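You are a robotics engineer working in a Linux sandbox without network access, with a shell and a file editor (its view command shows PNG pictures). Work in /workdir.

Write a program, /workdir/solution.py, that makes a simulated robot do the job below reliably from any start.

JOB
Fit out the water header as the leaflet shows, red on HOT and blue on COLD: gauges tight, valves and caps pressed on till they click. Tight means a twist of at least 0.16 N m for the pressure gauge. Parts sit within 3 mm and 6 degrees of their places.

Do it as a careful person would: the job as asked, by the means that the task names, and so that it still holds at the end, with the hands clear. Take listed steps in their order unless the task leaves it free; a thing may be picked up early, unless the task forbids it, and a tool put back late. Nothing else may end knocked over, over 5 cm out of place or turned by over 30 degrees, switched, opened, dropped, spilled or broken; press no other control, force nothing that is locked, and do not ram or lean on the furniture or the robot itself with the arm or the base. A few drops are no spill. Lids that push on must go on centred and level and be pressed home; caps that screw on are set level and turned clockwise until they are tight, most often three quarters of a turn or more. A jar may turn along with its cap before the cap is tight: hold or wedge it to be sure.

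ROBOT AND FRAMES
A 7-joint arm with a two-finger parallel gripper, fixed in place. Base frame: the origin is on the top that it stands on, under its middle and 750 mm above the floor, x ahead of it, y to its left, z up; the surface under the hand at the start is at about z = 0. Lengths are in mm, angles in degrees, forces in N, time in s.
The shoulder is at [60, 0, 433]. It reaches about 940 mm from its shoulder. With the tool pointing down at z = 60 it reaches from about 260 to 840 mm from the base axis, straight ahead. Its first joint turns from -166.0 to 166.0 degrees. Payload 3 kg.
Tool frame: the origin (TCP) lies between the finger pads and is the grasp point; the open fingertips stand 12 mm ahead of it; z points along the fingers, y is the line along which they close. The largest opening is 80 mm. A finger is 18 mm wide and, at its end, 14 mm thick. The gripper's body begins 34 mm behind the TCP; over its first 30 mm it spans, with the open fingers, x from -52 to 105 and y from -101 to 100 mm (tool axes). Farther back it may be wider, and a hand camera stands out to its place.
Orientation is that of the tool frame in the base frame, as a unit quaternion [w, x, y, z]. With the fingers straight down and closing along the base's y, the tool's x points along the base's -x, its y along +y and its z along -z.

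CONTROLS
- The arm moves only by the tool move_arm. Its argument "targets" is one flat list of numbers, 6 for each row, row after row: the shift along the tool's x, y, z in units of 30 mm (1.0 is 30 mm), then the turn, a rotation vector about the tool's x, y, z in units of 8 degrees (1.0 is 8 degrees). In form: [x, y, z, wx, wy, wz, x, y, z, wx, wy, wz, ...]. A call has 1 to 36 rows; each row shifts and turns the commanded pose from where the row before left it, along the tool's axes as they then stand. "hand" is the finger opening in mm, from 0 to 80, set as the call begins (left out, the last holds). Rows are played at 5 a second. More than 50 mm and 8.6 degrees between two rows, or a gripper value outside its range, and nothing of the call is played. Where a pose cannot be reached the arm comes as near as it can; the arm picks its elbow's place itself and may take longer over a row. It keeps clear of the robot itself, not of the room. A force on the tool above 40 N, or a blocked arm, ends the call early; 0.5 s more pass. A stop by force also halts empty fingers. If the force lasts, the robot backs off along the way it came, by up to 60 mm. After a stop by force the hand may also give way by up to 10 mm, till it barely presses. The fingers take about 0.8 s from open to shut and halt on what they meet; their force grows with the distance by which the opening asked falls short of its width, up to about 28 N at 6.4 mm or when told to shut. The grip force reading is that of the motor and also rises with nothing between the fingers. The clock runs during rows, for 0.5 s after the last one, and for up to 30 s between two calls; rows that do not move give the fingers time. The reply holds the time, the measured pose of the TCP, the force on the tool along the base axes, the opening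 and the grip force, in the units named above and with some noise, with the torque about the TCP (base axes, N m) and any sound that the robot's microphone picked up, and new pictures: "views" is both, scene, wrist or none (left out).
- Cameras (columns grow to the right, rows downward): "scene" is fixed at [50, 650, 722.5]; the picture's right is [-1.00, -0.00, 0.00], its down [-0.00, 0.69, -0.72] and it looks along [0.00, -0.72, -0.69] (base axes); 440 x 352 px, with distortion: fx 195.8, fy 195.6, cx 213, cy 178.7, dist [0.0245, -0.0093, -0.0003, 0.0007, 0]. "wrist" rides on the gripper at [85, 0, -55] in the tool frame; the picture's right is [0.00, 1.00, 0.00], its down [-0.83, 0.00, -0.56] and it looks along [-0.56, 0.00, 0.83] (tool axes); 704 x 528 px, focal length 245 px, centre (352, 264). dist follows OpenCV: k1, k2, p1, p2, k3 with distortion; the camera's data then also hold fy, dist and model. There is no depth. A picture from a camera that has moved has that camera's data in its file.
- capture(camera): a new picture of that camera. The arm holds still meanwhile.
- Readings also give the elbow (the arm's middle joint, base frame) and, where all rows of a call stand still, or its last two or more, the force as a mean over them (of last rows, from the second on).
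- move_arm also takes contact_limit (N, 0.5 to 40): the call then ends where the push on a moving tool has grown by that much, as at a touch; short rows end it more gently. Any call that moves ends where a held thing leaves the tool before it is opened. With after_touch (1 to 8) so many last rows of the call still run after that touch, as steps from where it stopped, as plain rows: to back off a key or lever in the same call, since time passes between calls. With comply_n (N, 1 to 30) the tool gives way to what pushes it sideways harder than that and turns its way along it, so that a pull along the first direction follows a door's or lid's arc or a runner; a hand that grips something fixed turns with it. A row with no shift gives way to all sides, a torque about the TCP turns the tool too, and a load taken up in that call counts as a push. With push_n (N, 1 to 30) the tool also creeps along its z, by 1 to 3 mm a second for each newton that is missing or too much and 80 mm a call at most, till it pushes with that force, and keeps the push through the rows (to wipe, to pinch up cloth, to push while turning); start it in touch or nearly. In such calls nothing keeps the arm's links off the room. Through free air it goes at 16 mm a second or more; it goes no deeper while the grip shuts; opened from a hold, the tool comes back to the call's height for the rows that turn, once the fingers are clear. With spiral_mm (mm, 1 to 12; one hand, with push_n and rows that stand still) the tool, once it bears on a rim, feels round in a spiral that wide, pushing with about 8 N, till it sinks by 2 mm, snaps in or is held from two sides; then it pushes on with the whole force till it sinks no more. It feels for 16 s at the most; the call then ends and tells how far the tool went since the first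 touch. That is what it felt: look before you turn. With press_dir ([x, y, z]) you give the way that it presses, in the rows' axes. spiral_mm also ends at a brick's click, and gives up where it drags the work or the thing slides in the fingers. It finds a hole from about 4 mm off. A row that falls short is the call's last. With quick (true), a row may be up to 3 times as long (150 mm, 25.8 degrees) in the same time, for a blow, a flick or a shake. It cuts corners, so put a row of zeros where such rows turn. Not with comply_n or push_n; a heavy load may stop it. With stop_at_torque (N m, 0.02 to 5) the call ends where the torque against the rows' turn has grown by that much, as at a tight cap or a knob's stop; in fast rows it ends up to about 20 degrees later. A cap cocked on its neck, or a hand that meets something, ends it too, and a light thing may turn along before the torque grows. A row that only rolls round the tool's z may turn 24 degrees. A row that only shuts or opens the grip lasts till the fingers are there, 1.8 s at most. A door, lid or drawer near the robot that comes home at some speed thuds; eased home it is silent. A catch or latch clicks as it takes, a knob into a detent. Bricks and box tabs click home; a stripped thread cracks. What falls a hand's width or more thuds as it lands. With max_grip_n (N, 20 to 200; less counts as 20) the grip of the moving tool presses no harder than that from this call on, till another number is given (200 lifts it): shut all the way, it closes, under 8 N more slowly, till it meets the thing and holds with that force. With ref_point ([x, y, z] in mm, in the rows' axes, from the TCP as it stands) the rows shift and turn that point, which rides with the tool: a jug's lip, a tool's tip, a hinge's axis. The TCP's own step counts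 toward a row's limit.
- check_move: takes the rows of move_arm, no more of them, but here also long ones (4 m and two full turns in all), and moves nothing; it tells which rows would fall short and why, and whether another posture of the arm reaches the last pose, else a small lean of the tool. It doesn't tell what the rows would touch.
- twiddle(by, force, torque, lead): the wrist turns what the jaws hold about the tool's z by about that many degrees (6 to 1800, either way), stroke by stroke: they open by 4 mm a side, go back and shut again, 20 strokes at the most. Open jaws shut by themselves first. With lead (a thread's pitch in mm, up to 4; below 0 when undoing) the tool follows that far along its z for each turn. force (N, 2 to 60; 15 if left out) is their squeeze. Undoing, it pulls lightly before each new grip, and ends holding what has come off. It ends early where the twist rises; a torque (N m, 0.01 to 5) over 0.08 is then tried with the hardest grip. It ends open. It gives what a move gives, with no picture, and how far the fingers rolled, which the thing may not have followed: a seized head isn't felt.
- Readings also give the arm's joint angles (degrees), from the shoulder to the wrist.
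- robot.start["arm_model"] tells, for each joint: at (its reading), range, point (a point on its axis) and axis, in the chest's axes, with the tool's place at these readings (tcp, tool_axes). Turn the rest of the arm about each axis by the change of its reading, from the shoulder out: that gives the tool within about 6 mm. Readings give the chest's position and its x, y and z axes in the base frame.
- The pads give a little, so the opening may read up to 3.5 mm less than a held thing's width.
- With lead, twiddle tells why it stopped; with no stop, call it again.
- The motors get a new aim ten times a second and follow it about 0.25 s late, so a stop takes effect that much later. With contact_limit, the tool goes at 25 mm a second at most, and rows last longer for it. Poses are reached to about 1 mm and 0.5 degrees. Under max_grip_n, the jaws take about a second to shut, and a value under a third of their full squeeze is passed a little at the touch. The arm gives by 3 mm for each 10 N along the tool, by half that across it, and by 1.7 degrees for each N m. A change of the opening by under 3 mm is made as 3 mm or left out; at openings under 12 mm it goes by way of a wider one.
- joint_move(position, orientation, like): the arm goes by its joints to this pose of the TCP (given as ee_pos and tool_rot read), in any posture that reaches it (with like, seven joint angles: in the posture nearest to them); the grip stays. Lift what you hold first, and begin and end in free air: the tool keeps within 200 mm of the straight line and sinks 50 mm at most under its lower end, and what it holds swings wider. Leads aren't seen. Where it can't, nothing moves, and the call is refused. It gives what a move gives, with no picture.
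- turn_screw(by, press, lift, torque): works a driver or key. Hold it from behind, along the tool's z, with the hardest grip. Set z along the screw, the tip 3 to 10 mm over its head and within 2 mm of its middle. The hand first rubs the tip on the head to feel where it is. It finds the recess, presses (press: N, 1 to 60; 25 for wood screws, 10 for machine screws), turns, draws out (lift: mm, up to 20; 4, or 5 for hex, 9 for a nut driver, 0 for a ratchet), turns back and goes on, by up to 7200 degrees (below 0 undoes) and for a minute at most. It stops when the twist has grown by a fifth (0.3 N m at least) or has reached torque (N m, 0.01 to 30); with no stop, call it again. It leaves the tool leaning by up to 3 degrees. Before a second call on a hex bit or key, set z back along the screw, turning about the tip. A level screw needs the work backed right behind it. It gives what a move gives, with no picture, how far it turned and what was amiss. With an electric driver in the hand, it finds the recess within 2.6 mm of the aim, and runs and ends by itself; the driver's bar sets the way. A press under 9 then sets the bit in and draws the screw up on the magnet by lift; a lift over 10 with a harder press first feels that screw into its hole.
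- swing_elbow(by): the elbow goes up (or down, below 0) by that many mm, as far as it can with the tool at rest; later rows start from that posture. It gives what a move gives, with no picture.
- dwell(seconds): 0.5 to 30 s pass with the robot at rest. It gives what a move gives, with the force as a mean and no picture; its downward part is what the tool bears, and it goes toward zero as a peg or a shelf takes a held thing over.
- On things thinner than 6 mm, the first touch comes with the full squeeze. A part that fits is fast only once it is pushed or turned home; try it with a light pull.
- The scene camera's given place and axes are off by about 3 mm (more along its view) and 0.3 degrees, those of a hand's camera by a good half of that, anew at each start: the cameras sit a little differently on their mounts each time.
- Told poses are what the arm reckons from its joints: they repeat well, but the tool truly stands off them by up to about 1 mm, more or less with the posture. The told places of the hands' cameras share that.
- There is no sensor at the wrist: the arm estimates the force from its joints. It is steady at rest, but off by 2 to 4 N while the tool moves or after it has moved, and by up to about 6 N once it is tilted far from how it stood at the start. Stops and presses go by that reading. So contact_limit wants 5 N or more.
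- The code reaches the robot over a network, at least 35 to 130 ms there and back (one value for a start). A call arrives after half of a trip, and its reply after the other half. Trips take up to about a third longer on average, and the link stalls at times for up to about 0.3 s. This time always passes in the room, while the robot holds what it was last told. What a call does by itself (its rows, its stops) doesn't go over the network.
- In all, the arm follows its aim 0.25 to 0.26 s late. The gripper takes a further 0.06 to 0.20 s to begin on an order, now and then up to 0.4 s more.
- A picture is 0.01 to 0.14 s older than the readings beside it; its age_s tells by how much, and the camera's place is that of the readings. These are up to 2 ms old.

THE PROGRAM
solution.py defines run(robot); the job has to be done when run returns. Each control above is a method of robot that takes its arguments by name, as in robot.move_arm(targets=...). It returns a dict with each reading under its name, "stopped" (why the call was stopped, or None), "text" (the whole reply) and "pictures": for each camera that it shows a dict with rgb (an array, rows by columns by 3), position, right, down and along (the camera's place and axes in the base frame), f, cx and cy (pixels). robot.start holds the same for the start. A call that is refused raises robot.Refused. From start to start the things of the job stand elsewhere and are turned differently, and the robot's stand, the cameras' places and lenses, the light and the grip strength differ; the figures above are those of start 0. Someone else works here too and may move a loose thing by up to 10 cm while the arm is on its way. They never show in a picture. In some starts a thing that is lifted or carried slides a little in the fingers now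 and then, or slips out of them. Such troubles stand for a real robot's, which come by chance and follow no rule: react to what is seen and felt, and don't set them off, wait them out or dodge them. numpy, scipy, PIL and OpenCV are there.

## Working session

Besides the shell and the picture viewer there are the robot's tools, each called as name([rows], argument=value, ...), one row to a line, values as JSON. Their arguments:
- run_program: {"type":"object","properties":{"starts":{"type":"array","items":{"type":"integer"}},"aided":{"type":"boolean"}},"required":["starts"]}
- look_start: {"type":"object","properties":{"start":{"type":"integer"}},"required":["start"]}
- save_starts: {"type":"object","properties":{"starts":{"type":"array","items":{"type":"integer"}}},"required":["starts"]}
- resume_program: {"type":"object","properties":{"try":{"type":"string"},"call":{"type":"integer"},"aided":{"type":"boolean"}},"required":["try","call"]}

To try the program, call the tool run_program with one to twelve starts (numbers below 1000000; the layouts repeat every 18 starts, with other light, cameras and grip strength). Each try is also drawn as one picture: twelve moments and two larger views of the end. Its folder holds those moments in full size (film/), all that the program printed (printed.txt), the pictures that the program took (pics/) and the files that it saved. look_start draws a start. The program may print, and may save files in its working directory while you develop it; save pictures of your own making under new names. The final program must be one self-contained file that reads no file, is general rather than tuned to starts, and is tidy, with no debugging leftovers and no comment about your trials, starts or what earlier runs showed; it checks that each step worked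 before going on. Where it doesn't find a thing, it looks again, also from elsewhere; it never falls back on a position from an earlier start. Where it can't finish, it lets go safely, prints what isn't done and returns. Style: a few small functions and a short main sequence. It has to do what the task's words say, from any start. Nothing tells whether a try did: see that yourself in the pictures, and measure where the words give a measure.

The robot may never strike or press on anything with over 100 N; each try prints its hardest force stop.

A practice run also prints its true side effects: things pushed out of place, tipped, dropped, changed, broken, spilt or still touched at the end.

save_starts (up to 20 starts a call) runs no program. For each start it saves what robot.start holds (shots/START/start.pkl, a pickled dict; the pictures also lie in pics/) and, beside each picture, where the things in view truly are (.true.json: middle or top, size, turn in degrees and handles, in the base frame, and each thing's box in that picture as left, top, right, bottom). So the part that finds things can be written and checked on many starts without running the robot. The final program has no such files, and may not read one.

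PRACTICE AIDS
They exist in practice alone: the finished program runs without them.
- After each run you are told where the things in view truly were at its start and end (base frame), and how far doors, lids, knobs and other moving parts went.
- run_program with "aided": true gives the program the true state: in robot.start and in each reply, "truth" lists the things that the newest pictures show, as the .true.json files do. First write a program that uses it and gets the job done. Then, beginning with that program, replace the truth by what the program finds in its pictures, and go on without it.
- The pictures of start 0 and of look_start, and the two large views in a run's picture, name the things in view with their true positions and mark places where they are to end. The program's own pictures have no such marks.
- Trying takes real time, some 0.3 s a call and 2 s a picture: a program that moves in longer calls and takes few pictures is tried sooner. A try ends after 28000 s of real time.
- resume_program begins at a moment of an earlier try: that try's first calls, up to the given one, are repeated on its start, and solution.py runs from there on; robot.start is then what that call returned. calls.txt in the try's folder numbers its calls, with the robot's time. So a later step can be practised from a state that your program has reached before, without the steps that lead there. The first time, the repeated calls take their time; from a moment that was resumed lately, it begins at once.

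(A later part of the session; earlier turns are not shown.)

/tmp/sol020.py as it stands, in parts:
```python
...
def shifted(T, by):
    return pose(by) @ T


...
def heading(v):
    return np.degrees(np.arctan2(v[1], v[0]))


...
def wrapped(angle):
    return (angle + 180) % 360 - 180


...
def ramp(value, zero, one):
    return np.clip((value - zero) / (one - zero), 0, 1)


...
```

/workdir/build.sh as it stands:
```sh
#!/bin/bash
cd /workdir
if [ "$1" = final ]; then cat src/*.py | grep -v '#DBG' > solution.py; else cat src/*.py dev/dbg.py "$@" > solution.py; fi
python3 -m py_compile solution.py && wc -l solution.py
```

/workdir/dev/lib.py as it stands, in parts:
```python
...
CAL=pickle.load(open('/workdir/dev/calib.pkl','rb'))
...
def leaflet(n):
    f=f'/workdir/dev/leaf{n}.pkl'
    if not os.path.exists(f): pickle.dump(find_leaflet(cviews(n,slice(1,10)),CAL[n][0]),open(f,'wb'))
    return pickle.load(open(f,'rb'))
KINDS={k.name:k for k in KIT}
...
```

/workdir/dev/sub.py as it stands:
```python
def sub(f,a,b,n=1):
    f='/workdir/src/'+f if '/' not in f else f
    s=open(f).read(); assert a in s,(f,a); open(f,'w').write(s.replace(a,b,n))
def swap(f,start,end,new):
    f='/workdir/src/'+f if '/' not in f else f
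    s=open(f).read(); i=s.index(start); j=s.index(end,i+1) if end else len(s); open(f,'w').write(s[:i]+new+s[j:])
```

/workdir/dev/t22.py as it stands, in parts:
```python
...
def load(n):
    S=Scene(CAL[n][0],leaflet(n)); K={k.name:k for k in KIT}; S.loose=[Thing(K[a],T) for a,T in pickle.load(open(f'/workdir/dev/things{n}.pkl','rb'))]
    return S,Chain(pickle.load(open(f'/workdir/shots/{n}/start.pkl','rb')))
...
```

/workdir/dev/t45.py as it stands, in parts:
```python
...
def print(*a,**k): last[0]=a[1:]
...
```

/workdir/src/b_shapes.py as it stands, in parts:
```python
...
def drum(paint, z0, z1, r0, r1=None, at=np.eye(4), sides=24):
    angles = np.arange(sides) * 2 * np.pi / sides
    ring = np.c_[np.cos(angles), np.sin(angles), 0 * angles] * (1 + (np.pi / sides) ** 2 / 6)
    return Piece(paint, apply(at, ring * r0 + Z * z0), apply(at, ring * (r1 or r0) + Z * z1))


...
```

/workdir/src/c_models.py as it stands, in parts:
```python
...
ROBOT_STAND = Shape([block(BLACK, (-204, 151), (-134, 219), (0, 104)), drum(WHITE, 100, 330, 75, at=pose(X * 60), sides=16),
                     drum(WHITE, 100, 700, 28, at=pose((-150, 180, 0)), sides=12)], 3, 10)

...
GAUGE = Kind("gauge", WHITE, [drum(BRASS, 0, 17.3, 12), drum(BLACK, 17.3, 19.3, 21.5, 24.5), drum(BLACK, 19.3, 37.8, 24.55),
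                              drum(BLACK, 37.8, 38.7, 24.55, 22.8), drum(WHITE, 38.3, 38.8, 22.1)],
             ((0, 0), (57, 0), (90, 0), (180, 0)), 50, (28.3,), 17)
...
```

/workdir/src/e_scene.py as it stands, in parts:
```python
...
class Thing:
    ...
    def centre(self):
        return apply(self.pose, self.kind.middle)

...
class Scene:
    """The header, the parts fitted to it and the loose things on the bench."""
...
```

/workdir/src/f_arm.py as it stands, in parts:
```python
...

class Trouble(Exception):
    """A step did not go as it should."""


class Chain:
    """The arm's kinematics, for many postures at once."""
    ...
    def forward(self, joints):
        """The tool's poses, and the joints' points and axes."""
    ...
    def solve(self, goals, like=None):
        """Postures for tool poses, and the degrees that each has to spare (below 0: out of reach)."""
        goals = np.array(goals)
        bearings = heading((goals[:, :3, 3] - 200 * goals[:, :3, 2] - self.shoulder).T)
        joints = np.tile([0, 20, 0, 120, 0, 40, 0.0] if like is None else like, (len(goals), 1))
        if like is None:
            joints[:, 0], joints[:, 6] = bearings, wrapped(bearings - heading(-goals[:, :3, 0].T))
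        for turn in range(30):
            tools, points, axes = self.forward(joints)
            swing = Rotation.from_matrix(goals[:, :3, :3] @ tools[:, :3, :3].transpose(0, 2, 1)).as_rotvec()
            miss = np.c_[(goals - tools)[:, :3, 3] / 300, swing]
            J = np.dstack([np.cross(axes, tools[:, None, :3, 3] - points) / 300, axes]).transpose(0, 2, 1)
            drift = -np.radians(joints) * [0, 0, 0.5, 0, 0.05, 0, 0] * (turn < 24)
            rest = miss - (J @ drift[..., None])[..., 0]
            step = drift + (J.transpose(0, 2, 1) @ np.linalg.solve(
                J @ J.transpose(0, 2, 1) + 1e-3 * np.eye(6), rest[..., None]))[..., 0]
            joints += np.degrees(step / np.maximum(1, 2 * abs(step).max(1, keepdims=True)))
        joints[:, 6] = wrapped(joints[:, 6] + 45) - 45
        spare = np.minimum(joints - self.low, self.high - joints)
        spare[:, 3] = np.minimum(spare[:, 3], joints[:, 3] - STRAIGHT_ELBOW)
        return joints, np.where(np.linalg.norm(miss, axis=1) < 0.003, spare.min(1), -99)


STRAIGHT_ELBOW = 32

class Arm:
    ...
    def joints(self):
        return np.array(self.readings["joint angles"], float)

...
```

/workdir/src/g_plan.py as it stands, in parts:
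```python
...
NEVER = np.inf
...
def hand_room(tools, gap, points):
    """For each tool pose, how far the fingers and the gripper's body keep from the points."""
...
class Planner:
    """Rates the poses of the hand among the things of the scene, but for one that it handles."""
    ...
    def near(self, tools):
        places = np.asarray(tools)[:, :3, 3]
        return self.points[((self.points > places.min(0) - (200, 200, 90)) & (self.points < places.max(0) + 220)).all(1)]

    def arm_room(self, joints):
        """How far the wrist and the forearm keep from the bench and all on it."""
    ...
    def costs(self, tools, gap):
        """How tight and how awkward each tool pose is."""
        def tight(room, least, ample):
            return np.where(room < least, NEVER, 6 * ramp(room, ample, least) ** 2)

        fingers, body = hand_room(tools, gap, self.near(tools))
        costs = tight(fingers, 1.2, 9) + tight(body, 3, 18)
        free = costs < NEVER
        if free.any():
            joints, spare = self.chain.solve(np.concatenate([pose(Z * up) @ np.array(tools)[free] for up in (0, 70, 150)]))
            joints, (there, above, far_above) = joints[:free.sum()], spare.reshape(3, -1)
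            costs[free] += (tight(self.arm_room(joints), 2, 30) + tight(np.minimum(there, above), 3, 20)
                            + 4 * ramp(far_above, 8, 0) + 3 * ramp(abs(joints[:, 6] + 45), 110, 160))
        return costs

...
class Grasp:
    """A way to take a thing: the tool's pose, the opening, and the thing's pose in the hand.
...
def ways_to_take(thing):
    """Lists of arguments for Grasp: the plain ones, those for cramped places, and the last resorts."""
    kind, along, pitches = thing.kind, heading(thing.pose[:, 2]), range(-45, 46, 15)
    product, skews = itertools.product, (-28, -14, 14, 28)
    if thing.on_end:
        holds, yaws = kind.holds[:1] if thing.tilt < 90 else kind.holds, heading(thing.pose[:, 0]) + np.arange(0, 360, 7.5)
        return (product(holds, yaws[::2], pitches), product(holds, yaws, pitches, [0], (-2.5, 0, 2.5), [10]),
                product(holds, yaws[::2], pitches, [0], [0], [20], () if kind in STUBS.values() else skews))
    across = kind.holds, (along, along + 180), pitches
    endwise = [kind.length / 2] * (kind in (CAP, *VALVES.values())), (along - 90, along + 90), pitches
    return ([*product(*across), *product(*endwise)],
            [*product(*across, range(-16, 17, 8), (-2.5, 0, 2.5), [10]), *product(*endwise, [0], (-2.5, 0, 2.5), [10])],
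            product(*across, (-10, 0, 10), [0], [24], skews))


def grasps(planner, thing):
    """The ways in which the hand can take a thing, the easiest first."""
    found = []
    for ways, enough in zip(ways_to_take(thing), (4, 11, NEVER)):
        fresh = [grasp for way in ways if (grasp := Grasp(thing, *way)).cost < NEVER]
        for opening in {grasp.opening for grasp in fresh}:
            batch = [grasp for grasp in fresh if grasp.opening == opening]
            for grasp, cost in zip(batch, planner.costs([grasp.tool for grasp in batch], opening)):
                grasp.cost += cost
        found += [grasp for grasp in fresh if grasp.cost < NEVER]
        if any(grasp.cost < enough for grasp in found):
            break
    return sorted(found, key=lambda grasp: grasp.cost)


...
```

View /workdir/view/a.png

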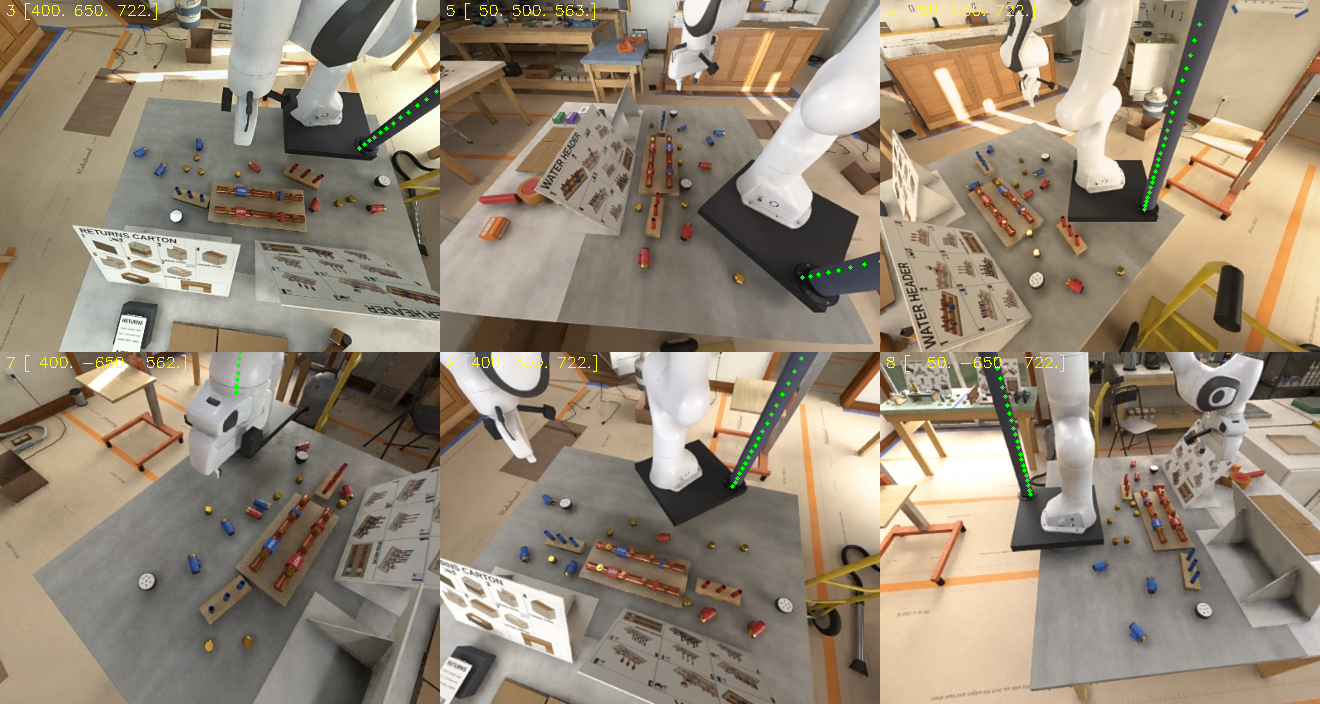

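```bash
cd /workdir && python3 - <<'E'
exec(open('/workdir/dev/sub.py').read())
sub('f_arm.py','''        if like is None:
            joints[:, 0], joints[:, 6] = bearings, wrapped(bearings - heading(-goals[:, :3, 0].T))
''','''        if like is None:
            joints[:, 0], joints[:, 6] = bearings, wrapped(bearings - heading(-goals[:, :3, 0].T))
        round_the_mast = np.outer(SWING * ramp(bearings % 270, 85, 135) * (bearings > 0), np.eye(7)[2])
''')
sub('f_arm.py','drift = -np.radians(joints) * [0','drift = np.radians(round_the_mast - joints) * [0')
sub('f_arm.py','STRAIGHT_ELBOW = 32','STRAIGHT_ELBOW, SWING = 32, 55')
E
cat > dev/t48.py <<'E'
exec(open('/workdir/dev/lib.py').read())
n=3
S=Scene(CAL[n][0],leaflet(n)); S.loose=[Thing(KINDS[a],T) for a,T in pickle.load(open(f'/workdir/dev/things{n}.pkl','rb'))]
ch=Chain(pickle.load(open(f'/workdir/shots/{n}/start.pkl','rb')))
v=min([t for t in S.loose if t.kind is GAUGE],key=lambda t:t.centre[0])
pl=Planner(ch,S,v)
for SWING in (40,55,70,85):
  res=[]
  for yaw,pitch in itertools.product(range(0,360,15),(-45,-30,-15,0,15,30,45)):
    g=Grasp(v,28.3,yaw,pitch)
    if g.cost==NEVER: continue
    f,b=hand_room([g.tool],g.opening,pl.near([g.tool]))
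    if min(f,b)<3: continue
    q,sp=ch.solve([g.tool,shifted(g.tool,Z*70),shifted(g.tool,Z*150)])
    if sp.min()>0: res.append((pl.arm_room(q).min().round(),yaw,pitch,f,b,sp,q[0].round(),ch.forward(q[:1])[1][0,[3,5]].round().tolist()))
  print(SWING)
  for r in sorted(res,key=lambda r:-r[0])[:4]+[r for r in sorted(res,key=lambda r:-r[0]) if r[2]==0][:2]: print(*r)
E
OMP_NUM_THREADS=1 python3 dev/t48.py
```

```text
40
0.0 90 -45 [23.23] [23.] [43.08 51.99 48.72] [ 94.  56.  31. 117.  -4.  53.  36.] [[-4.0, 297.0, 552.0], [-209.0, 383.0, 228.0]]
-1.0 105 -45 [23.23] [24.] [40.62 51.8  53.61] [ 96.  58.  33. 112. -15.  61.  34.] [[-16.0, 299.0, 540.0], [-239.0, 391.0, 229.0]]
-4.0 75 -45 [23.89] [23.] [45.33 46.45 43.15] [ 92.  54.  31. 122.   8.  43.  37.] [[7.0, 295.0, 563.0], [-184.0, 367.0, 227.0]]
-5.0 120 -45 [23.23] [24.] [38.32 49.29 57.3 ] [ 98.  61.  35. 108. -25.  69.  30.] [[-30.0, 299.0, 529.0], [-270.0, 389.0, 231.0]]
-88.0 75 0 [22.34] [15.16] [25.86 14.25 24.42] [138.  39.  -0. 141.  -2.  -1.  65.] [[-137.0, 177.0, 624.0], [-193.0, 228.0, 239.0]]
-88.0 90 0 [23.68] [24.] [25.86 29.25 24.42] [138.  39.  -0. 141.  -2.  -1.  50.] [[-137.0, 177.0, 624.0], [-193.0, 228.0, 239.0]]
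55
28.0 105 -45 [23.23] [24.] [32.81 44.14 53.78] [ 85.  66.  43. 111. -29.  65.  43.] [[30.0, 317.0, 505.0], [-229.0, 400.0, 223.0]]
26.0 90 -45 [23.23] [23.] [36.68 48.22 48.51] [ 84.  62.  40. 116. -18.  54.  46.] [[40.0, 313.0, 524.0], [-198.0, 390.0, 221.0]]
25.0 120 -45 [23.23] [24.] [29.06 40.25 53.38] [ 87.  70.  47. 106. -39.  75.  39.] [[18.0, 319.0, 488.0], [-263.0, 399.0, 226.0]]
16.0 75 -45 [23.89] [23.] [40.17 46.09 42.64] [ 83.  59.  38. 122.  -6.  43.  46.] [[47.0, 308.0, 540.0], [-172.0, 370.0, 220.0]]
-86.0 75 0 [22.34] [15.16] [26.28  4.83 25.58] [138.  39.  -0. 141.  -4.  -1.  67.] [[-136.0, 178.0, 624.0], [-192.0, 230.0, 239.0]]
-86.0 90 0 [23.68] [24.] [26.28 19.83 25.58] [138.  39.  -0. 141.  -4.  -1.  52.] [[-136.0, 178.0, 624.0], [-192.0, 230.0, 239.0]]
70
106.0 120 -45 [23.23] [24.] [16.79 27.89 41.35] [ 77.  82.  57. 105. -52.  85.  47.] [[62.0, 327.0, 432.0], [-258.0, 409.0, 220.0]]
87.0 105 -45 [23.23] [24.] [22.48 33.78 47.56] [ 76.  77.  53. 109. -42.  72.  52.] [[75.0, 325.0, 458.0], [-223.0, 409.0, 216.0]]
45.0 90 -45 [23.23] [23.] [28.45 39.8  48.67] [ 75.  71.  48. 115. -32.  59.  55.] [[84.0, 321.0, 486.0], [-189.0, 397.0, 213.0]]
44.0 135 -45 [21.21] [12.65] [15.11 26.03 39.28] [ 81.  84.  59. 103. -59.  93.  39.] [[39.0, 326.0, 425.0], [-293.0, 395.0, 226.0]]
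-89.0 75 0 [22.34] [15.16] [27.58  1.05 19.39] [136.  40.  -0. 141. -11.  -1.  72.] [[-132.0, 183.0, 624.0], [-187.0, 237.0, 239.0]]
-89.0 90 0 [23.68] [24.] [27.58 16.05 27.22] [136.  40.  -0. 141. -11.  -1.  57.] [[-132.0, 183.0, 624.0], [-187.0, 237.0, 239.0]]
85
106.0 120 -45 [23.23] [24.] [ 2.13 12.81 26.22] [ 70.  97.  67. 103. -66.  97.  53.] [[94.0, 317.0, 364.0], [-256.0, 416.0, 215.0]]
106.0 135 -45 [21.21] [12.65] [ 0.03 10.3  23.3 ] [ 74.  99.  70. 101. -72. 106.  44.] [[69.0, 317.0, 356.0], [-291.0, 401.0, 222.0]]
87.0 105 -45 [23.23] [24.] [ 9.87 21.04 34.92] [ 68.  89.  61. 108. -56.  82.  59.] [[113.0, 320.0, 398.0], [-218.0, 417.0, 210.0]]
80.0 90 -45 [23.23] [23.] [18.32 29.68 43.69] [ 67.  81.  55. 114. -45.  66.  63.] [[124.0, 320.0, 437.0], [-182.0, 405.0, 206.0]]
-34.0 0 0 [23.28] [24.] [36.86 33.6  28.94] [ 117.   42.   11.  135.  -64.    8. -172.] [[-75.0, 236.0, 614.0], [-173.0, 297.0, 239.0]]
-34.0 15 0 [16.72] [8.84] [21.8  27.58 16.48] [ 117.   42.   11.  135.  -63.    8. -187.] [[-75.0, 235.0, 614.0], [-173.0, 296.0, 239.0]]
```

```bash
cd /workdir && python3 - <<'E'
exec(open('/workdir/dev/sub.py').read())
sub('f_arm.py','STRAIGHT_ELBOW, SWING = 32, 55\n\n\n','')
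sub('f_arm.py','''class Trouble(Exception):''','''STRAIGHT_ELBOW = 32


class Trouble(Exception):''')
sub('f_arm.py','SWING * ramp(bearings % 270, 85, 135) * (bearings > 0)','60 * ramp((bearings + 135) % 360 - 135, 85, 135)')
sub('c_models.py','drum(WHITE, 100, 700, 28','drum(WHITE, 100, 850, 28')
sub('g_plan.py','tight(np.minimum(there, above), 3, 20)','tight(np.minimum(there, above), 1.5, 20)')
sub('g_plan.py','(-28, -14, 14, 28)','(-30, -20, -10, 10, 20, 30)')
sub('g_plan.py','product(*across, (-10, 0, 10), [0], [24], skews))','product(*across[:2], np.arange(-45, 46, 7.5), range(-16, 17, 8), [0], [24], skews))')
sub('g_plan.py','(4, 11, NEVER)','(4, 13, NEVER)')
E
(OMP_NUM_THREADS=1 python3 dev/t19.py '(2,5,0)' > /tmp/a.txt & OMP_NUM_THREADS=1 python3 dev/t19.py '(3,15,16)' > /tmp/b.txt; wait); cat /tmp/a.txt /tmp/b.txt; ./build.sh
```

```text
2 22 [] 21.8 red valve h[ -13. -155.] r249 c28 p-15.0 w25  L28 | red valve h[-228.   80.] r548 c17 p15 w25  L17 | blue valve h[280.  66.] r521 c18 p0 w25  L22 | cap h[ 125. -188.] r225 c7 p-30 w26 D L8 | cap h[-153.   58.] r495 c13 p0 w26 D L99
5 22 [] 16.3 red valve h[-296. -101.] r283 c17 p-45 w25  L17 | cap h[162. -99.] r405 c8 p15 w26 D L14 | cap h[ 46. -98.] r323 c12 p0 w26 D L99 | cap h[-186. -104.] r245 c12 p-30 w26 D L16 | cap h[-212.   74.] r425 c7 p-15 w26 D L11 | cap h[361.  63.] r662 c7 p15 w26 D L10 | cap h[-424. -243.] r286 c6 p30 w26 D L7 | gauge h[ -98. -113.] r242 c14 p30 w50  L14
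0 22 [] 15.4 cap h[-153.   -8.] r340 c6 p0 w26 D L14 | red stub h[-276. -118.] r259 c8 p-30 w16 D L9 | red stub h[-227. -126.] r233 c11 p-45 w16  L11
3 22 [] 9.7 gauge h[-461. -156.] r429 c7 p-30 w50  L7
15 22 [np.float64(40.0), np.float64(40.0), np.float64(40.0)] 15.0 red valve h[ -82. -113.] r275 c27 p-37.5 w25  L27 | red valve h[ -41. -216.] r197 c14 p-45 w25  L14 | red valve h[-182.   68.] r449 c15 p0 w25  L15 | blue valve h[ 151. -134.] r389 c13 p0 w57  L14 | cap h[-202. -153.] r233 c6 p-30 w26 D L8
16 22 [] 17.7 red valve h[-104. -171.] r176 c25 p-45 w25  L25 | blue valve h[281.  80.] r578 c20 p0.0 w25  L20 | cap h[  77. -129.] r286 c6 p-15 w26 D L9 | cap h[  66. -252.] r198 c8 p-45 w26  L8
1647 solution.py
```

run_program(starts=[2,3,8,4], aided=true)

```text
start 2: the program ran to its end; ended at 1308 s after 714 calls; force stops 0; side effects: none; picture: runs/030_start2/film.png
truly, at the start (base frame, mm): red pipe stub middle [166.0, 449.0, 45.0], turned -45.0 degrees; red pipe stub middle [131.0, 484.0, 45.0], turned -45.0 degrees; red pipe stub middle [95.0, 520.0, 45.0], turned -45.0 degrees; blue pipe stub middle [508.0, 85.0, 45.0], turned -45.0 degrees; blue pipe stub middle [543.0, 50.0, 45.0], turned -45.0 degrees; blue pipe stub middle [579.0, 15.0, 45.0], turned -45.0 degrees; red valve middle [191.0, 206.0, 11.0], turned -109.0 degrees; test cap middle [42.0, 329.0, 14.0], turned -72.0 degrees; red valve middle [93.0, 632.0, 11.0], turned -87.0 degrees; test cap middle [244.0, 460.0, 14.0], turned 42.0 degrees; red valve middle [205.0, 524.0, 11.0], turned -90.0 degrees; test cap middle [-63.0, 400.0, 14.0], turned 99.0 degrees; blue valve middle [560.0, 156.0, 11.0], turned -46.0 degrees; test cap middle [373.0, 86.0, 14.0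], turned 79.0 degrees; blue valve middle [698.0, 20.0, 11.0], turned -5.0 degrees; test cap middle [267.0, 90.0, 14.0], turned 77.0 degrees
truly, at the end (base frame, mm): red pipe stub middle [394.0, 287.0, 134.0], turned -57.0 degrees; red pipe stub middle [288.0, 393.0, 134.0], turned 134.0 degrees; red pipe stub middle [341.0, 341.0, 134.0], turned 136.0 degrees; blue pipe stub middle [229.0, 335.0, 134.0], turned -148.0 degrees; blue pipe stub middle [281.0, 281.0, 134.0], turned -150.0 degrees; blue pipe stub middle [334.0, 229.0, 134.0], turned -152.0 degrees; red valve middle [390.0, 284.0, 85.0], turned -45.0 degrees; test cap middle [229.0, 335.0, 170.0], turned -172.0 degrees; red valve middle [284.0, 390.0, 85.0], turned -46.0 degrees; test cap middle [288.0, 393.0, 170.0], turned -29.0 degrees; red valve middle [337.0, 337.0, 85.0], turned -45.0 degrees; test cap middle [394.0, 287.0, 170.0], turned -37.0 degrees; blue valve middle [224.0, 330.0, 85.0], turned -45.0 degrees; test cap middle [281.0, 281.0, 170.0], turned 94.0 degrees; blue valve middle [330.0, 224.0, 85.0], turned -45.0 degrees; test cap middle [334.0, 229.0, 170.0], turned 44.0 degrees
All parts are fitted.
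calls 714 t 1308.3 cpu 122

start 3: the program ran to its end; ended at 49 s after 38 calls; force stops 0; side effects: none; picture: runs/030_start3/film.png
truly, at the start (base frame, mm): red pipe stub middle [108.0, 277.0, 45.0], turned -22.0 degrees; red pipe stub middle [62.0, 295.0, 45.0], turned -22.0 degrees; red pipe stub middle [16.0, 314.0, 45.0], turned -22.0 degrees; blue pipe stub middle [470.0, 448.0, 45.0], turned -11.0 degrees; blue pipe stub middle [519.0, 438.0, 45.0], turned -11.0 degrees; blue pipe stub middle [568.0, 429.0, 45.0], turned -11.0 degrees; red valve middle [258.0, 265.0, 11.0], turned -129.0 degrees; test cap middle [-128.0, 371.0, 14.0], turned 98.0 degrees; red valve middle [15.0, 415.0, 11.0], turned 151.0 degrees; test cap middle [333.0, 310.0, 14.0], turned 100.0 degrees; red valve middle [-218.0, 403.0, 11.0], turned 97.0 degrees; test cap middle [-76.0, 395.0, 14.0], turned -128.0 degrees; blue valve middle [672.0, 327.0, 11.0], turned 156.0 degrees; test cap middle [496.0, 316.0, 14.0], turned 55.0 degrees; blue valve middle [521.0, 175.0, 11.0], turned -172.0 degrees; test cap middle [526.0, 249.0, 14.0], turned 29.0 degrees
truly, at the end (base frame, mm): red pipe stub middle [108.0, 277.0, 45.0], turned -22.0 degrees; red pipe stub middle [62.0, 295.0, 45.0], turned -22.0 degrees; red pipe stub middle [16.0, 314.0, 45.0], turned -22.0 degrees; blue pipe stub middle [470.0, 448.0, 45.0], turned -11.0 degrees; blue pipe stub middle [519.0, 438.0, 45.0], turned -11.0 degrees; blue pipe stub middle [568.0, 429.0, 45.0], turned -11.0 degrees; red valve middle [258.0, 265.0, 11.0], turned -129.0 degrees; test cap middle [-128.0, 371.0, 14.0], turned 98.0 degrees; red valve middle [15.0, 415.0, 11.0], turned 151.0 degrees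; test cap middle [333.0, 310.0, 14.0], turned 100.0 degrees; red valve middle [-218.0, 403.0, 11.0], turned 97.0 degrees; test cap middle [-76.0, 395.0, 14.0], turned -128.0 degrees; blue valve middle [672.0, 327.0, 11.0], turned 156.0 degrees; test cap middle [496.0, 316.0, 14.0], turned 55.0 degrees; blue valve middle [521.0, 175.0, 11.0], turned -172.0 degrees; test cap middle [526.0, 249.0, 14.0], turned 29.0 degrees
Stopped: a move was refused: it found no way there; nothing moved. Not done: all steps
calls 37 t 48.7 cpu 5

start 8: the program ran to its end; ended at 1374 s after 805 calls; force stops 0; side effects: none; picture: runs/030_start8/film.png
truly, at the start (base frame, mm): red pipe stub middle [315.0, 212.0, 45.0], turned -96.0 degrees; red pipe stub middle [320.0, 262.0, 45.0], turned -96.0 degrees; red pipe stub middle [326.0, 311.0, 45.0], turned -96.0 degrees; blue pipe stub middle [468.0, -200.0, 45.0], turned -105.0 degrees; blue pipe stub middle [456.0, -248.0, 45.0], turned -105.0 degrees; blue pipe stub middle [443.0, -297.0, 45.0], turned -105.0 degrees; red valve middle [413.0, 383.0, 11.0], turned -19.0 degrees; test cap middle [254.0, 142.0, 14.0], turned -136.0 degrees; red valve middle [425.0, 526.0, 11.0], turned -24.0 degrees; test cap middle [335.0, 85.0, 14.0], turned 178.0 degrees; red valve middle [504.0, 276.0, 11.0], turned -92.0 degrees; test cap middle [334.0, 152.0, 14.0], turned 152.0 degrees; blue valve middle [208.0, -444.0, 11.0], turned -148.0 degrees; test cap middle [256.0, -70.0, 14.0], turned -176.0 degrees; blue valve middle [129.0, -193.0, 11.0], turned -70.0 degrees; test cap middle [201.0, 51.0, 14.0], turned -108.0 degrees
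truly, at the end (base frame, mm): red pipe stub middle [482.0, 175.0, 134.0], turned -180.0 degrees; red pipe stub middle [482.0, 25.0, 134.0], turned 103.0 degrees; red pipe stub middle [482.0, 99.0, 134.0], turned 135.0 degrees; blue pipe stub middle [399.0, 175.0, 134.0], turned 162.0 degrees; blue pipe stub middle [398.0, 99.0, 134.0], turned 152.0 degrees; blue pipe stub middle [398.0, 25.0, 134.0], turned -44.0 degrees; red valve middle [476.0, 100.0, 85.0], turned -89.0 degrees; test cap middle [399.0, 175.0, 170.0], turned -109.0 degrees; red valve middle [476.0, 175.0, 85.0], turned -90.0 degrees; test cap middle [482.0, 175.0, 170.0], turned 165.0 degrees; red valve middle [476.0, 25.0, 85.0], turned -89.0 degrees; test cap middle [482.0, 99.0, 170.0], turned 158.0 degrees; blue valve middle [392.0, 100.0, 85.0], turned -90.0 degrees; test cap middle [398.0, 99.0, 170.0], turned 155.0 degrees; blue valve middle [392.0, 25.0, 85.0], turned -89.0 degrees; test cap middle [482.0, 25.0, 170.0], turned 131.0 degrees
NOT HOME blue stub on COLD outlet 3 True
All parts are fitted.
calls 805 t 1373.9 cpu 126

start 4: the program ran to its end; ended at 1595 s after 987 calls; force stops 0; side effects: none; picture: runs/030_start4/film.png
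truly, at the start (base frame, mm): red pipe stub middle [392.0, 214.0, 45.0], turned -49.0 degrees; red pipe stub middle [359.0, 252.0, 45.0], turned -49.0 degrees; red pipe stub middle [326.0, 290.0, 45.0], turned -49.0 degrees; blue pipe stub middle [754.0, -78.0, 45.0], turned -38.0 degrees; blue pipe stub middle [793.0, -109.0, 45.0], turned -38.0 degrees; blue pipe stub middle [833.0, -139.0, 45.0], turned -38.0 degrees; red valve middle [328.0, -121.0, 11.0], turned 24.0 degrees; test cap middle [537.0, -58.0, 14.0], turned 34.0 degrees; red valve middle [154.0, 398.0, 11.0], turned 143.0 degrees; test cap middle [267.0, 58.0, 14.0], turned -7.0 degrees; red valve middle [388.0, 342.0, 11.0], turned 4.0 degrees; test cap middle [285.0, 133.0, 14.0], turned 9.0 degrees; blue valve middle [628.0, -211.0, 11.0], turned 58.0 degrees; test cap middle [495.0, -25.0, 14.0], turned -101.0 degrees; blue valve middle [684.0, -158.0, 11.0], turned 151.0 degrees; test cap middle [603.0, -371.0, 14.0], turned 171.0 degrees
truly, at the end (base frame, mm): red pipe stub middle [499.0, 182.0, 134.0], turned 24.0 degrees; red pipe stub middle [605.0, 76.0, 134.0], turned 171.0 degrees; red pipe stub middle [553.0, 129.0, 134.0], turned -4.0 degrees; blue pipe stub middle [493.0, 69.0, 134.0], turned 13.0 degrees; blue pipe stub middle [440.0, 123.0, 134.0], turned 67.0 degrees; blue pipe stub middle [547.0, 17.0, 134.0], turned -125.0 degrees; red valve middle [496.0, 178.0, 85.0], turned -43.0 degrees; test cap middle [545.0, 15.0, 180.0], turned 42.0 degrees; red valve middle [549.0, 125.0, 85.0], turned -45.0 degrees; test cap middle [440.0, 123.0, 170.0], turned 36.0 degrees; red valve middle [602.0, 72.0, 85.0], turned -44.0 degrees; test cap middle [605.0, 76.0, 170.0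], turned -2.0 degrees; blue valve middle [542.0, 12.0, 85.0], turned -45.0 degrees; test cap middle [493.0, 69.0, 170.0], turned -106.0 degrees; blue valve middle [489.0, 65.0, 85.0], turned -46.0 degrees; test cap middle [553.0, 129.0, 170.0], turned -165.0 degrees
red valve on HOT outlet 1: the part slipped out of the fingers
red valve on HOT outlet 1: the part slipped out of the fingers
blue valve on COLD outlet 1: the part slipped out of the fingers
blue stub on COLD outlet 1: the blue stub sits askew in the fingers
MOVED blue stub [ 820.38 -128.82   44.97]
NOT HOME cap on COLD outlet 3 False
NOT HOME cap on COLD outlet 3 False
NOT HOME cap on COLD outlet 3 False
NOT HOME cap on COLD outlet 3 False
NOT HOME cap on COLD outlet 3 False
NOT HOME cap on COLD outlet 3 False
NOT HOME cap on COLD outlet 3 False
NOT HOME cap on COLD outlet 3 False
Stopped: cap on COLD outlet 3 could not be fitted. Not done: cap on COLD outlet 3
calls 987 t 1594.8 cpu 137
```

```bash
cd /workdir && sed -n '15,45p' runs/030_start3/log.txt | cut -c1-200; echo; sed -n '/take cap on COLD outlet 3/,$p' runs/030_start4/log.txt | cut -c1-220 | head -75
```

```text
 #15 picture 6
 #16 move_arm {} t 19.3 p [-112.3  415.3  420.3] F [0.6, 0.2, -1.1] gap 79.9 j [ 78  -9  33 126   4  76  -4]  
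 #17 joint_move {} t 21.6 p [ 65.7 465.6 421.1] F [0.6, 1.0, 0.2] gap 79.9 j [ 70 -10  19 129   3  67 -59]  
 #18 joint_move {} t 23.7 p [250.  440.9 419.5] F [0.2, 0.1, 0.4] gap 79.9 j [  62  -11    5  132    1   58 -114]  
 #19 move_arm {} t 25.6 p [249.5 441.3 170.3] F [-0.1, 0.8, 0.2] gap 79.9 j [  65   18    2  141   -1   21 -112]  
 #20 picture 7
 #21 joint_move {} t 27.6 p [249.6 441.1 170.1] F [-0.1, 0.5, 0.3] gap 79.9 j [ 64  18   2 141  -2  21 -66]  
 #22 joint_move {} t 29.4 p [249.6 441.5 170.1] F [-0.3, 0.6, 0.2] gap 79.9 j [ 69  18  -2 141   2  21 -24]  
 #23 move_arm {} t 30.4 p [249.7 441.4 170. ] F [-0.2, 0.7, 0.2] gap 79.9 j [ 69  18  -2 141   2  21 -24]  
 #24 picture 8
 #25 joint_move {} t 32.4 p [250.4 441.7 169.9] F [0.8, -0.1, 1.1] gap 79.9 j [ 68  19  -1 141   0  21  22]  
 #26 joint_move {} t 34.2 p [249.8 441.  169.8] F [0.8, -0.6, 0.0] gap 79.9 j [ 67  18  -1 141   0  21  66]  
 #27 move_arm {} t 35.2 p [249.8 441.  169.9] F [0.7, -0.5, 0.0] gap 79.9 j [ 67  18  -1 141   0  21  66]  
 #28 picture 9
 #29 joint_move {} t 38.6 p [413.8 449.6 211.1] F [-0.7, 1.1, 0.1] gap 79.9 j [ 53  24  -1 120  -4  39  10]  
 #30 joint_move {} t 40.8 p [580.1 379.2 269.7] F [0.1, -0.5, 0.1] gap 79.9 j [ 38  30   0 100 -10  57 -46]  
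 #31 move_arm {} t 41.7 p [579.9 379.5 269.9] F [0.4, -0.2, 0.2] gap 79.9 j [ 38  30   0 100 -10  57 -46]  
 #32 picture 10
 #33 move_arm {} t 43.7 p [580.1 380.1 420.4] F [-0.1, -0.4, -0.8] gap 79.9 j [ 37  21   2  90  -9  75 -49]  
 #34 joint_move {} t 45.6 p [205.4 508.9 449.4] F [0.4, 1.0, -0.3] gap 79.9 j [ 54  -1  19 115   4  71  -6]  
Stopped: a move was refused: it found no way there; nothing moved. Not done: all steps
 #35 joint_move {} t 47.7 p [240.1 330.5 299.8] F [0.6, 1.0, 0.4] gap 79.9 j [ 60 -17   1 159   1  38 -29]  
 #36 move_arm {} t 48.7 p [240.1 330.7 299.8] F [0.7, 1.0, 0.4] gap 79.9 j [ 60 -17   1 159   1  38 -29]  
 #37 picture 11
calls 37 t 48.7 cpu 5

take cap on COLD outlet 3 [ 120.18 -101.25   13.52] 0 [16. 45. 15.  0.  2. 10.  0.] 7.5 True
 #838 joint_move {} t 1419.0 p [ 120.4 -105.4  183.7] F [1.5, 2.3, 0.8] gap 36.1 j [ -9  16   4 144  44  15 -92]  
 #839 move_arm {} t 1420.4 p [ 120.  -104.5   84.2] F [1.6, 0.1, 1.7] gap 36.1 j [ -20   35   17  135   58    3 -110]  
 #840 picture 115
   closer 1.57 1.57
 #841 move_arm {} t 1421.5 p [ 120.3 -104.3   68.5] F [0.2, -0.7, 0.7] gap 36.1 j [ -22   38   19  134   59    1 -112]  
 #842 move_arm {'contact_limit': 8} t 1424.5 p [ 120.8 -104.3   19.1] F [0.9, 0.3, 2.2] gap 36.1 j [ -28   48   24  129   58   -6 -116]  
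 #843 move_arm {'hand': 0.0} t 1425.7 p [ 120.8 -104.3   19.2] F [0.9, 0.2, 1.9] gap 24.9 j [ -28   48   24  129   58   -6 -116]  
 #844 move_arm {} t 1427.3 p [ 120.6 -104.1   48.3] F [1.0, 0.9, -0.9] gap 24.9 j [ -25   42   21  132   58   -2 -113]  
 #845 move_arm {} t 1429.1 p [ 120.1 -104.7  198.7] F [0.2, 1.6, -0.3] gap 24.9 j [ -7  13   2 144  42  17 -90]  
 #846 joint_move {} t 1430.3 p [ 74.6 -45.8 224.3] F [-0.5, -0.2, 0.7] gap 24.9 j [  1  10   2 146  35  16 -71]  
 #847 move_arm {} t 1431.2 p [ 74.8 -45.9 224.1] F [-0.5, -0.2, 0.7] gap 24.9 j [  1  10   2 146  35  16 -72]  
 #848 move_arm {} t 1432.2 p [ 74.3 -45.8 209.5] F [1.6, -0.5, 1.9] gap 24.9 j [  0  12   4 145  38  14 -74]  
 #849 picture 116
   held cap [-0.32 -0.08 -0.04] [-0.04 -0.9   1.32] 1.41 1.41
   site [-0.06  0.56 -0.35]
 #850 move_arm {} t 1433.7 p [ 74.2 -45.8 201. ] F [0.0, -0.5, 0.7] gap 24.9 j [  1  13   3 145  36  13 -74]  
 #851 move_arm {'contact_limit': 7} t 1435.8 p [ 74.1 -45.5 193.2] F [1.6, 0.0, 1.9] gap 24.9 j [  0  15   5 144  39  12 -77] stopped in row 8: the force on the tool changed by as much as was asked; the commanded pos 
   foot 173.8034884056789 mouth 174.5 seat 155.5
 #852 move_arm {} t 1436.8 p [ 73.9 -46.3 217.5] F [1.5, 0.2, -0.6] gap 24.9 j [  1  10   2 146  33  16 -72]  
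 #853 move_arm {} t 1438.2 p [ 74.8 -46.9 223.6] F [1.8, 0.1, -0.9] gap 24.9 j [  2  10   1 146  31  16 -70]  
 #854 move_arm {} t 1439.2 p [ 75.3 -46.6 209. ] F [-0.1, 0.3, -0.7] gap 24.9 j [  1  12   2 145  34  14 -72]  
 #855 picture 117
   held cap [ 0.02  0.01 -0.05] [-0.   -0.32 -0.25] 1.38 1.38
   site [ 0.04  0.47 -0.02]
 #856 move_arm {} t 1440.7 p [ 74.6 -46.2 201.8] F [2.0, 1.5, -0.1] gap 24.9 j [  1  13   3 145  34  14 -72]  
 #857 move_arm {'contact_limit': 7} t 1442.7 p [ 74.9 -46.  193.6] F [1.2, -0.3, 1.9] gap 24.9 j [  0  15   4 144  35  13 -73] stopped in row 7: the force on the tool changed by as much as was asked; the commanded pos 
 #858 move_arm {'push_n': 9, 'spiral_mm': 5, 'press_dir': [0.23707278120968392, 0.00580572652341506, 0.9714745441590512]} t 1446.9 p [ 75.  -44.1 186.5] F [0.8, -0.5, 2.4] gap 24.6 j [  0  16   5 144  37  12 -74] stopped
   foot 167.10095952366677 mouth 174.5 seat 155.5
 #859 move_arm {} t 1448.0 p [ 75.4 -44.6 186.1] F [2.3, 1.0, 7.1] gap 24.6 j [ -1  16   5 144  38  11 -75]  
 #860 move_arm {} t 1449.2 p [ 75.7 -45.3 185.8] F [0.6, 0.8, 13.0] gap 24.6 j [ -1  16   6 144  38  11 -76]  
 #861 move_arm {} t 1450.4 p [ 75.6 -45.1 185.7] F [-0.2, 0.0, 18.3] gap 24.6 j [ -1  16   6 144  38  10 -76]  
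 #862 move_arm {} t 1451.5 p [ 74.8 -45.3 185.7] F [0.3, -0.2, 20.5] gap 24.6 j [ -2  16   6 144  39  10 -76]  
 #863 move_arm {} t 1452.7 p [ 74.8 -45.4 185.5] F [-0.1, -0.3, 24.9] gap 24.6 j [ -2  16   7 144  39  10 -76]  
 #864 move_arm {} t 1453.9 p [ 75.1 -45.3 185.4] F [-0.8, -0.5, 29.5] gap 24.6 j [ -2  16   7 144  39  10 -77]  
   pressed 166.05615173708836  29.5
 #865 move_arm {} t 1454.9 p [ 75.1 -45.4 186. ] F [1.1, -0.1, 4.1] gap 24.6 j [ -1  16   5 144  37  11 -75]  
 #866 move_arm {'hand': 36.0} t 1455.8 p [ 74.3 -44.9 184.9] F [0.9, 0.1, 1.2] gap 35.6 j [ -1  16   6 144  37  11 -75]  
 #867 move_arm {} t 1457.4 p [ 74.  -45.2 229.8] F [0.2, 0.4, -1.4] gap 35.6 j [  2   8   1 146  30  17 -68]  
 #868 picture 118
   on seat 0.87 0.83 0.45
   seen cap on COLD outlet 3 [-0.02 -0.17  9.38] [ 0.55 -0.12  7.16]
NOT HOME cap on COLD outlet 3 False
 #869 move_arm {'hand': 44.0} t 1458.6 p [ 74.1 -45.3 229.7] F [0.2, 0.4, -1.5] gap 43.7 j [  2   8   1 146  30  17 -68]  
 #870 joint_move {} t 1460.1 p [ 74.8 -41.8 232.5] F [0.6, 0.8, 0.8] gap 43.7 j [  4  10  -1 140   0  30 -43]  
 #871 move_arm {} t 1461.0 p [ 74.9 -41.9 232.5] F [0.6, 0.6, 0.8] gap 43.7 j [  4  10  -1 140   0  30 -43]  
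 #872 picture 119
   on seat 0.92 0.41 0.34
 #873 move_arm {} t 1462.2 p [ 74.9 -41.9 232.5] F [0.6, 0.6, 0.8] gap 43.7 j [  4  10  -1 140   0  30 -43]  
 #874 move_arm {'contact_limit': 8} t 1465.2 p [ 75.1 -42.2 183.1] F [-0.1, 0.8, 1.0] gap 43.7 j [  3  17  -1 140   0  23 -43]  
 #875 move_arm {'hand': 0.0} t 1466.3 p [ 75.1 -42.2 183.2] F [-0.2, 0.7, 1.2] gap 24.6 j [  3  17  -1 140   0  23 -43]  
 #876 move_arm {} t 1467.3 p [ 75.1 -42.2 183.2] F [-0.2, 0.7, 1.3] gap 24.6 j [  3  17  -1 140   0  23 -43]  
 #877 move_arm {} t 1468.5 p [ 75.5 -41.9 182.9] F [-0.8, 0.6, 7.9] gap 24.6 j [  3  17  -1 140   0  23 -43]  
 #878 move_arm {} t 1469.6 p [ 76.1 -41.4 182.6] F [-1.4, 0.2, 14.9] gap 24.6 j [  3  17  -1 140   0  23 -43]  
 #879 move_arm {} t 1470.8 p [ 75.4 -41.8 182.7] F [0.4, 0.2, 15.8] gap 24.6 j [  3  17  -1 140   0  23 -43]  
 #880 move_arm {} t 1472.0 p [ 75.3 -41.9 182.6] F [0.1, -0.1, 20.2] gap 24.6 j [  3  17  -1 140   0  22 -43]  
 #881 move_arm {} t 1473.1 p [ 75.4 -41.8 182.4] F [-0.8, -0.3, 24.0] gap 24.6 j [  3  17  -1 140   0  22 -43]  
 #882 move_arm {} t 1474.3 p [ 76.2 -42.3 181.9] F [-0.8, 0.0, 29.1] gap 24.6 j [  3  17  -1 140   0  22 -43]  
   pressed 161.06327938219582  29.1
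 #883 move_arm {} t 1475.2 p [ 74.9 -42.3 182.5] F [0.4, 1.0, 0.9] gap 24.6 j [  3  17  -1 140   0  23 -43]  
 #884 move_arm {'hand': 44.0} t 1476.2 p [ 75.  -42.4 182.4] F [0.5, 1.3, 0.7] gap 43.7 j [  3  17  -1 140   0  23 -43]  
 #885 move_arm {} t 1477.8 p [ 75.  -42.6 226.3] F [0.9, 0.3, -1.4] gap 43.7 j [  3  11  -1 140   0  29 -43]  
 #886 picture 120
   on seat 0.95 0.45 0.35
   seen cap on COLD outlet 3 [ 0.03 -0.31  5.76] [ 0.56  0.03 -1.04]
NOT HOME cap on COLD outlet 3 False
 #887 move_arm {} t 1479.4 p [ 74.8 -42.4 232.5] F [0.7, -0.4, 0.3] gap 43.7 j [  3  10  -1 140   0  30 -43]  
 #888 picture 121
   on seat 0.91 0.41 0.32
 #889 move_arm {} t 1480.5 p [ 74.8 -42.8 230.5] F [0.1, -0.2, 0.5] gap 43.7 j [  3  10  -1 140   0  30 -43]  
 #890 move_arm {'contact_limit': 8} t 1483.5 p [ 75.4 -42.4 181. ] F [0.4, -0.4, 2.3] gap 43.7 j [  3  18  -1 140   0  23 -43]  
 #891 move_arm {'hand': 0.0} t 1484.7 p [ 75.3 -42.4 181.1] F [0.4, -0.6, 2.6] gap 24.6 j [  3  18  -1 140   0  23 -43]  
 #892 move_arm {} t 1485.7 p [ 75.3 -42.4 181.1] F [0.3, -0.6, 2.7] gap 24.6 j [  3  18  -1 140   0  23 -43]  
 #893 move_arm {} t 1486.8 p [ 75.4 -41.8 180.8] F [0.2, -0.5, 7.5] gap 24.6 j [  3  18  -1 140   0  23 -43]  
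 #894 move_arm {} t 1488.0 p [ 75.7 -41.7 180.6] F [-0.1, -0.8, 11.6] gap 24.6 j [  3  18  -1 140   0  23 -43]  
```

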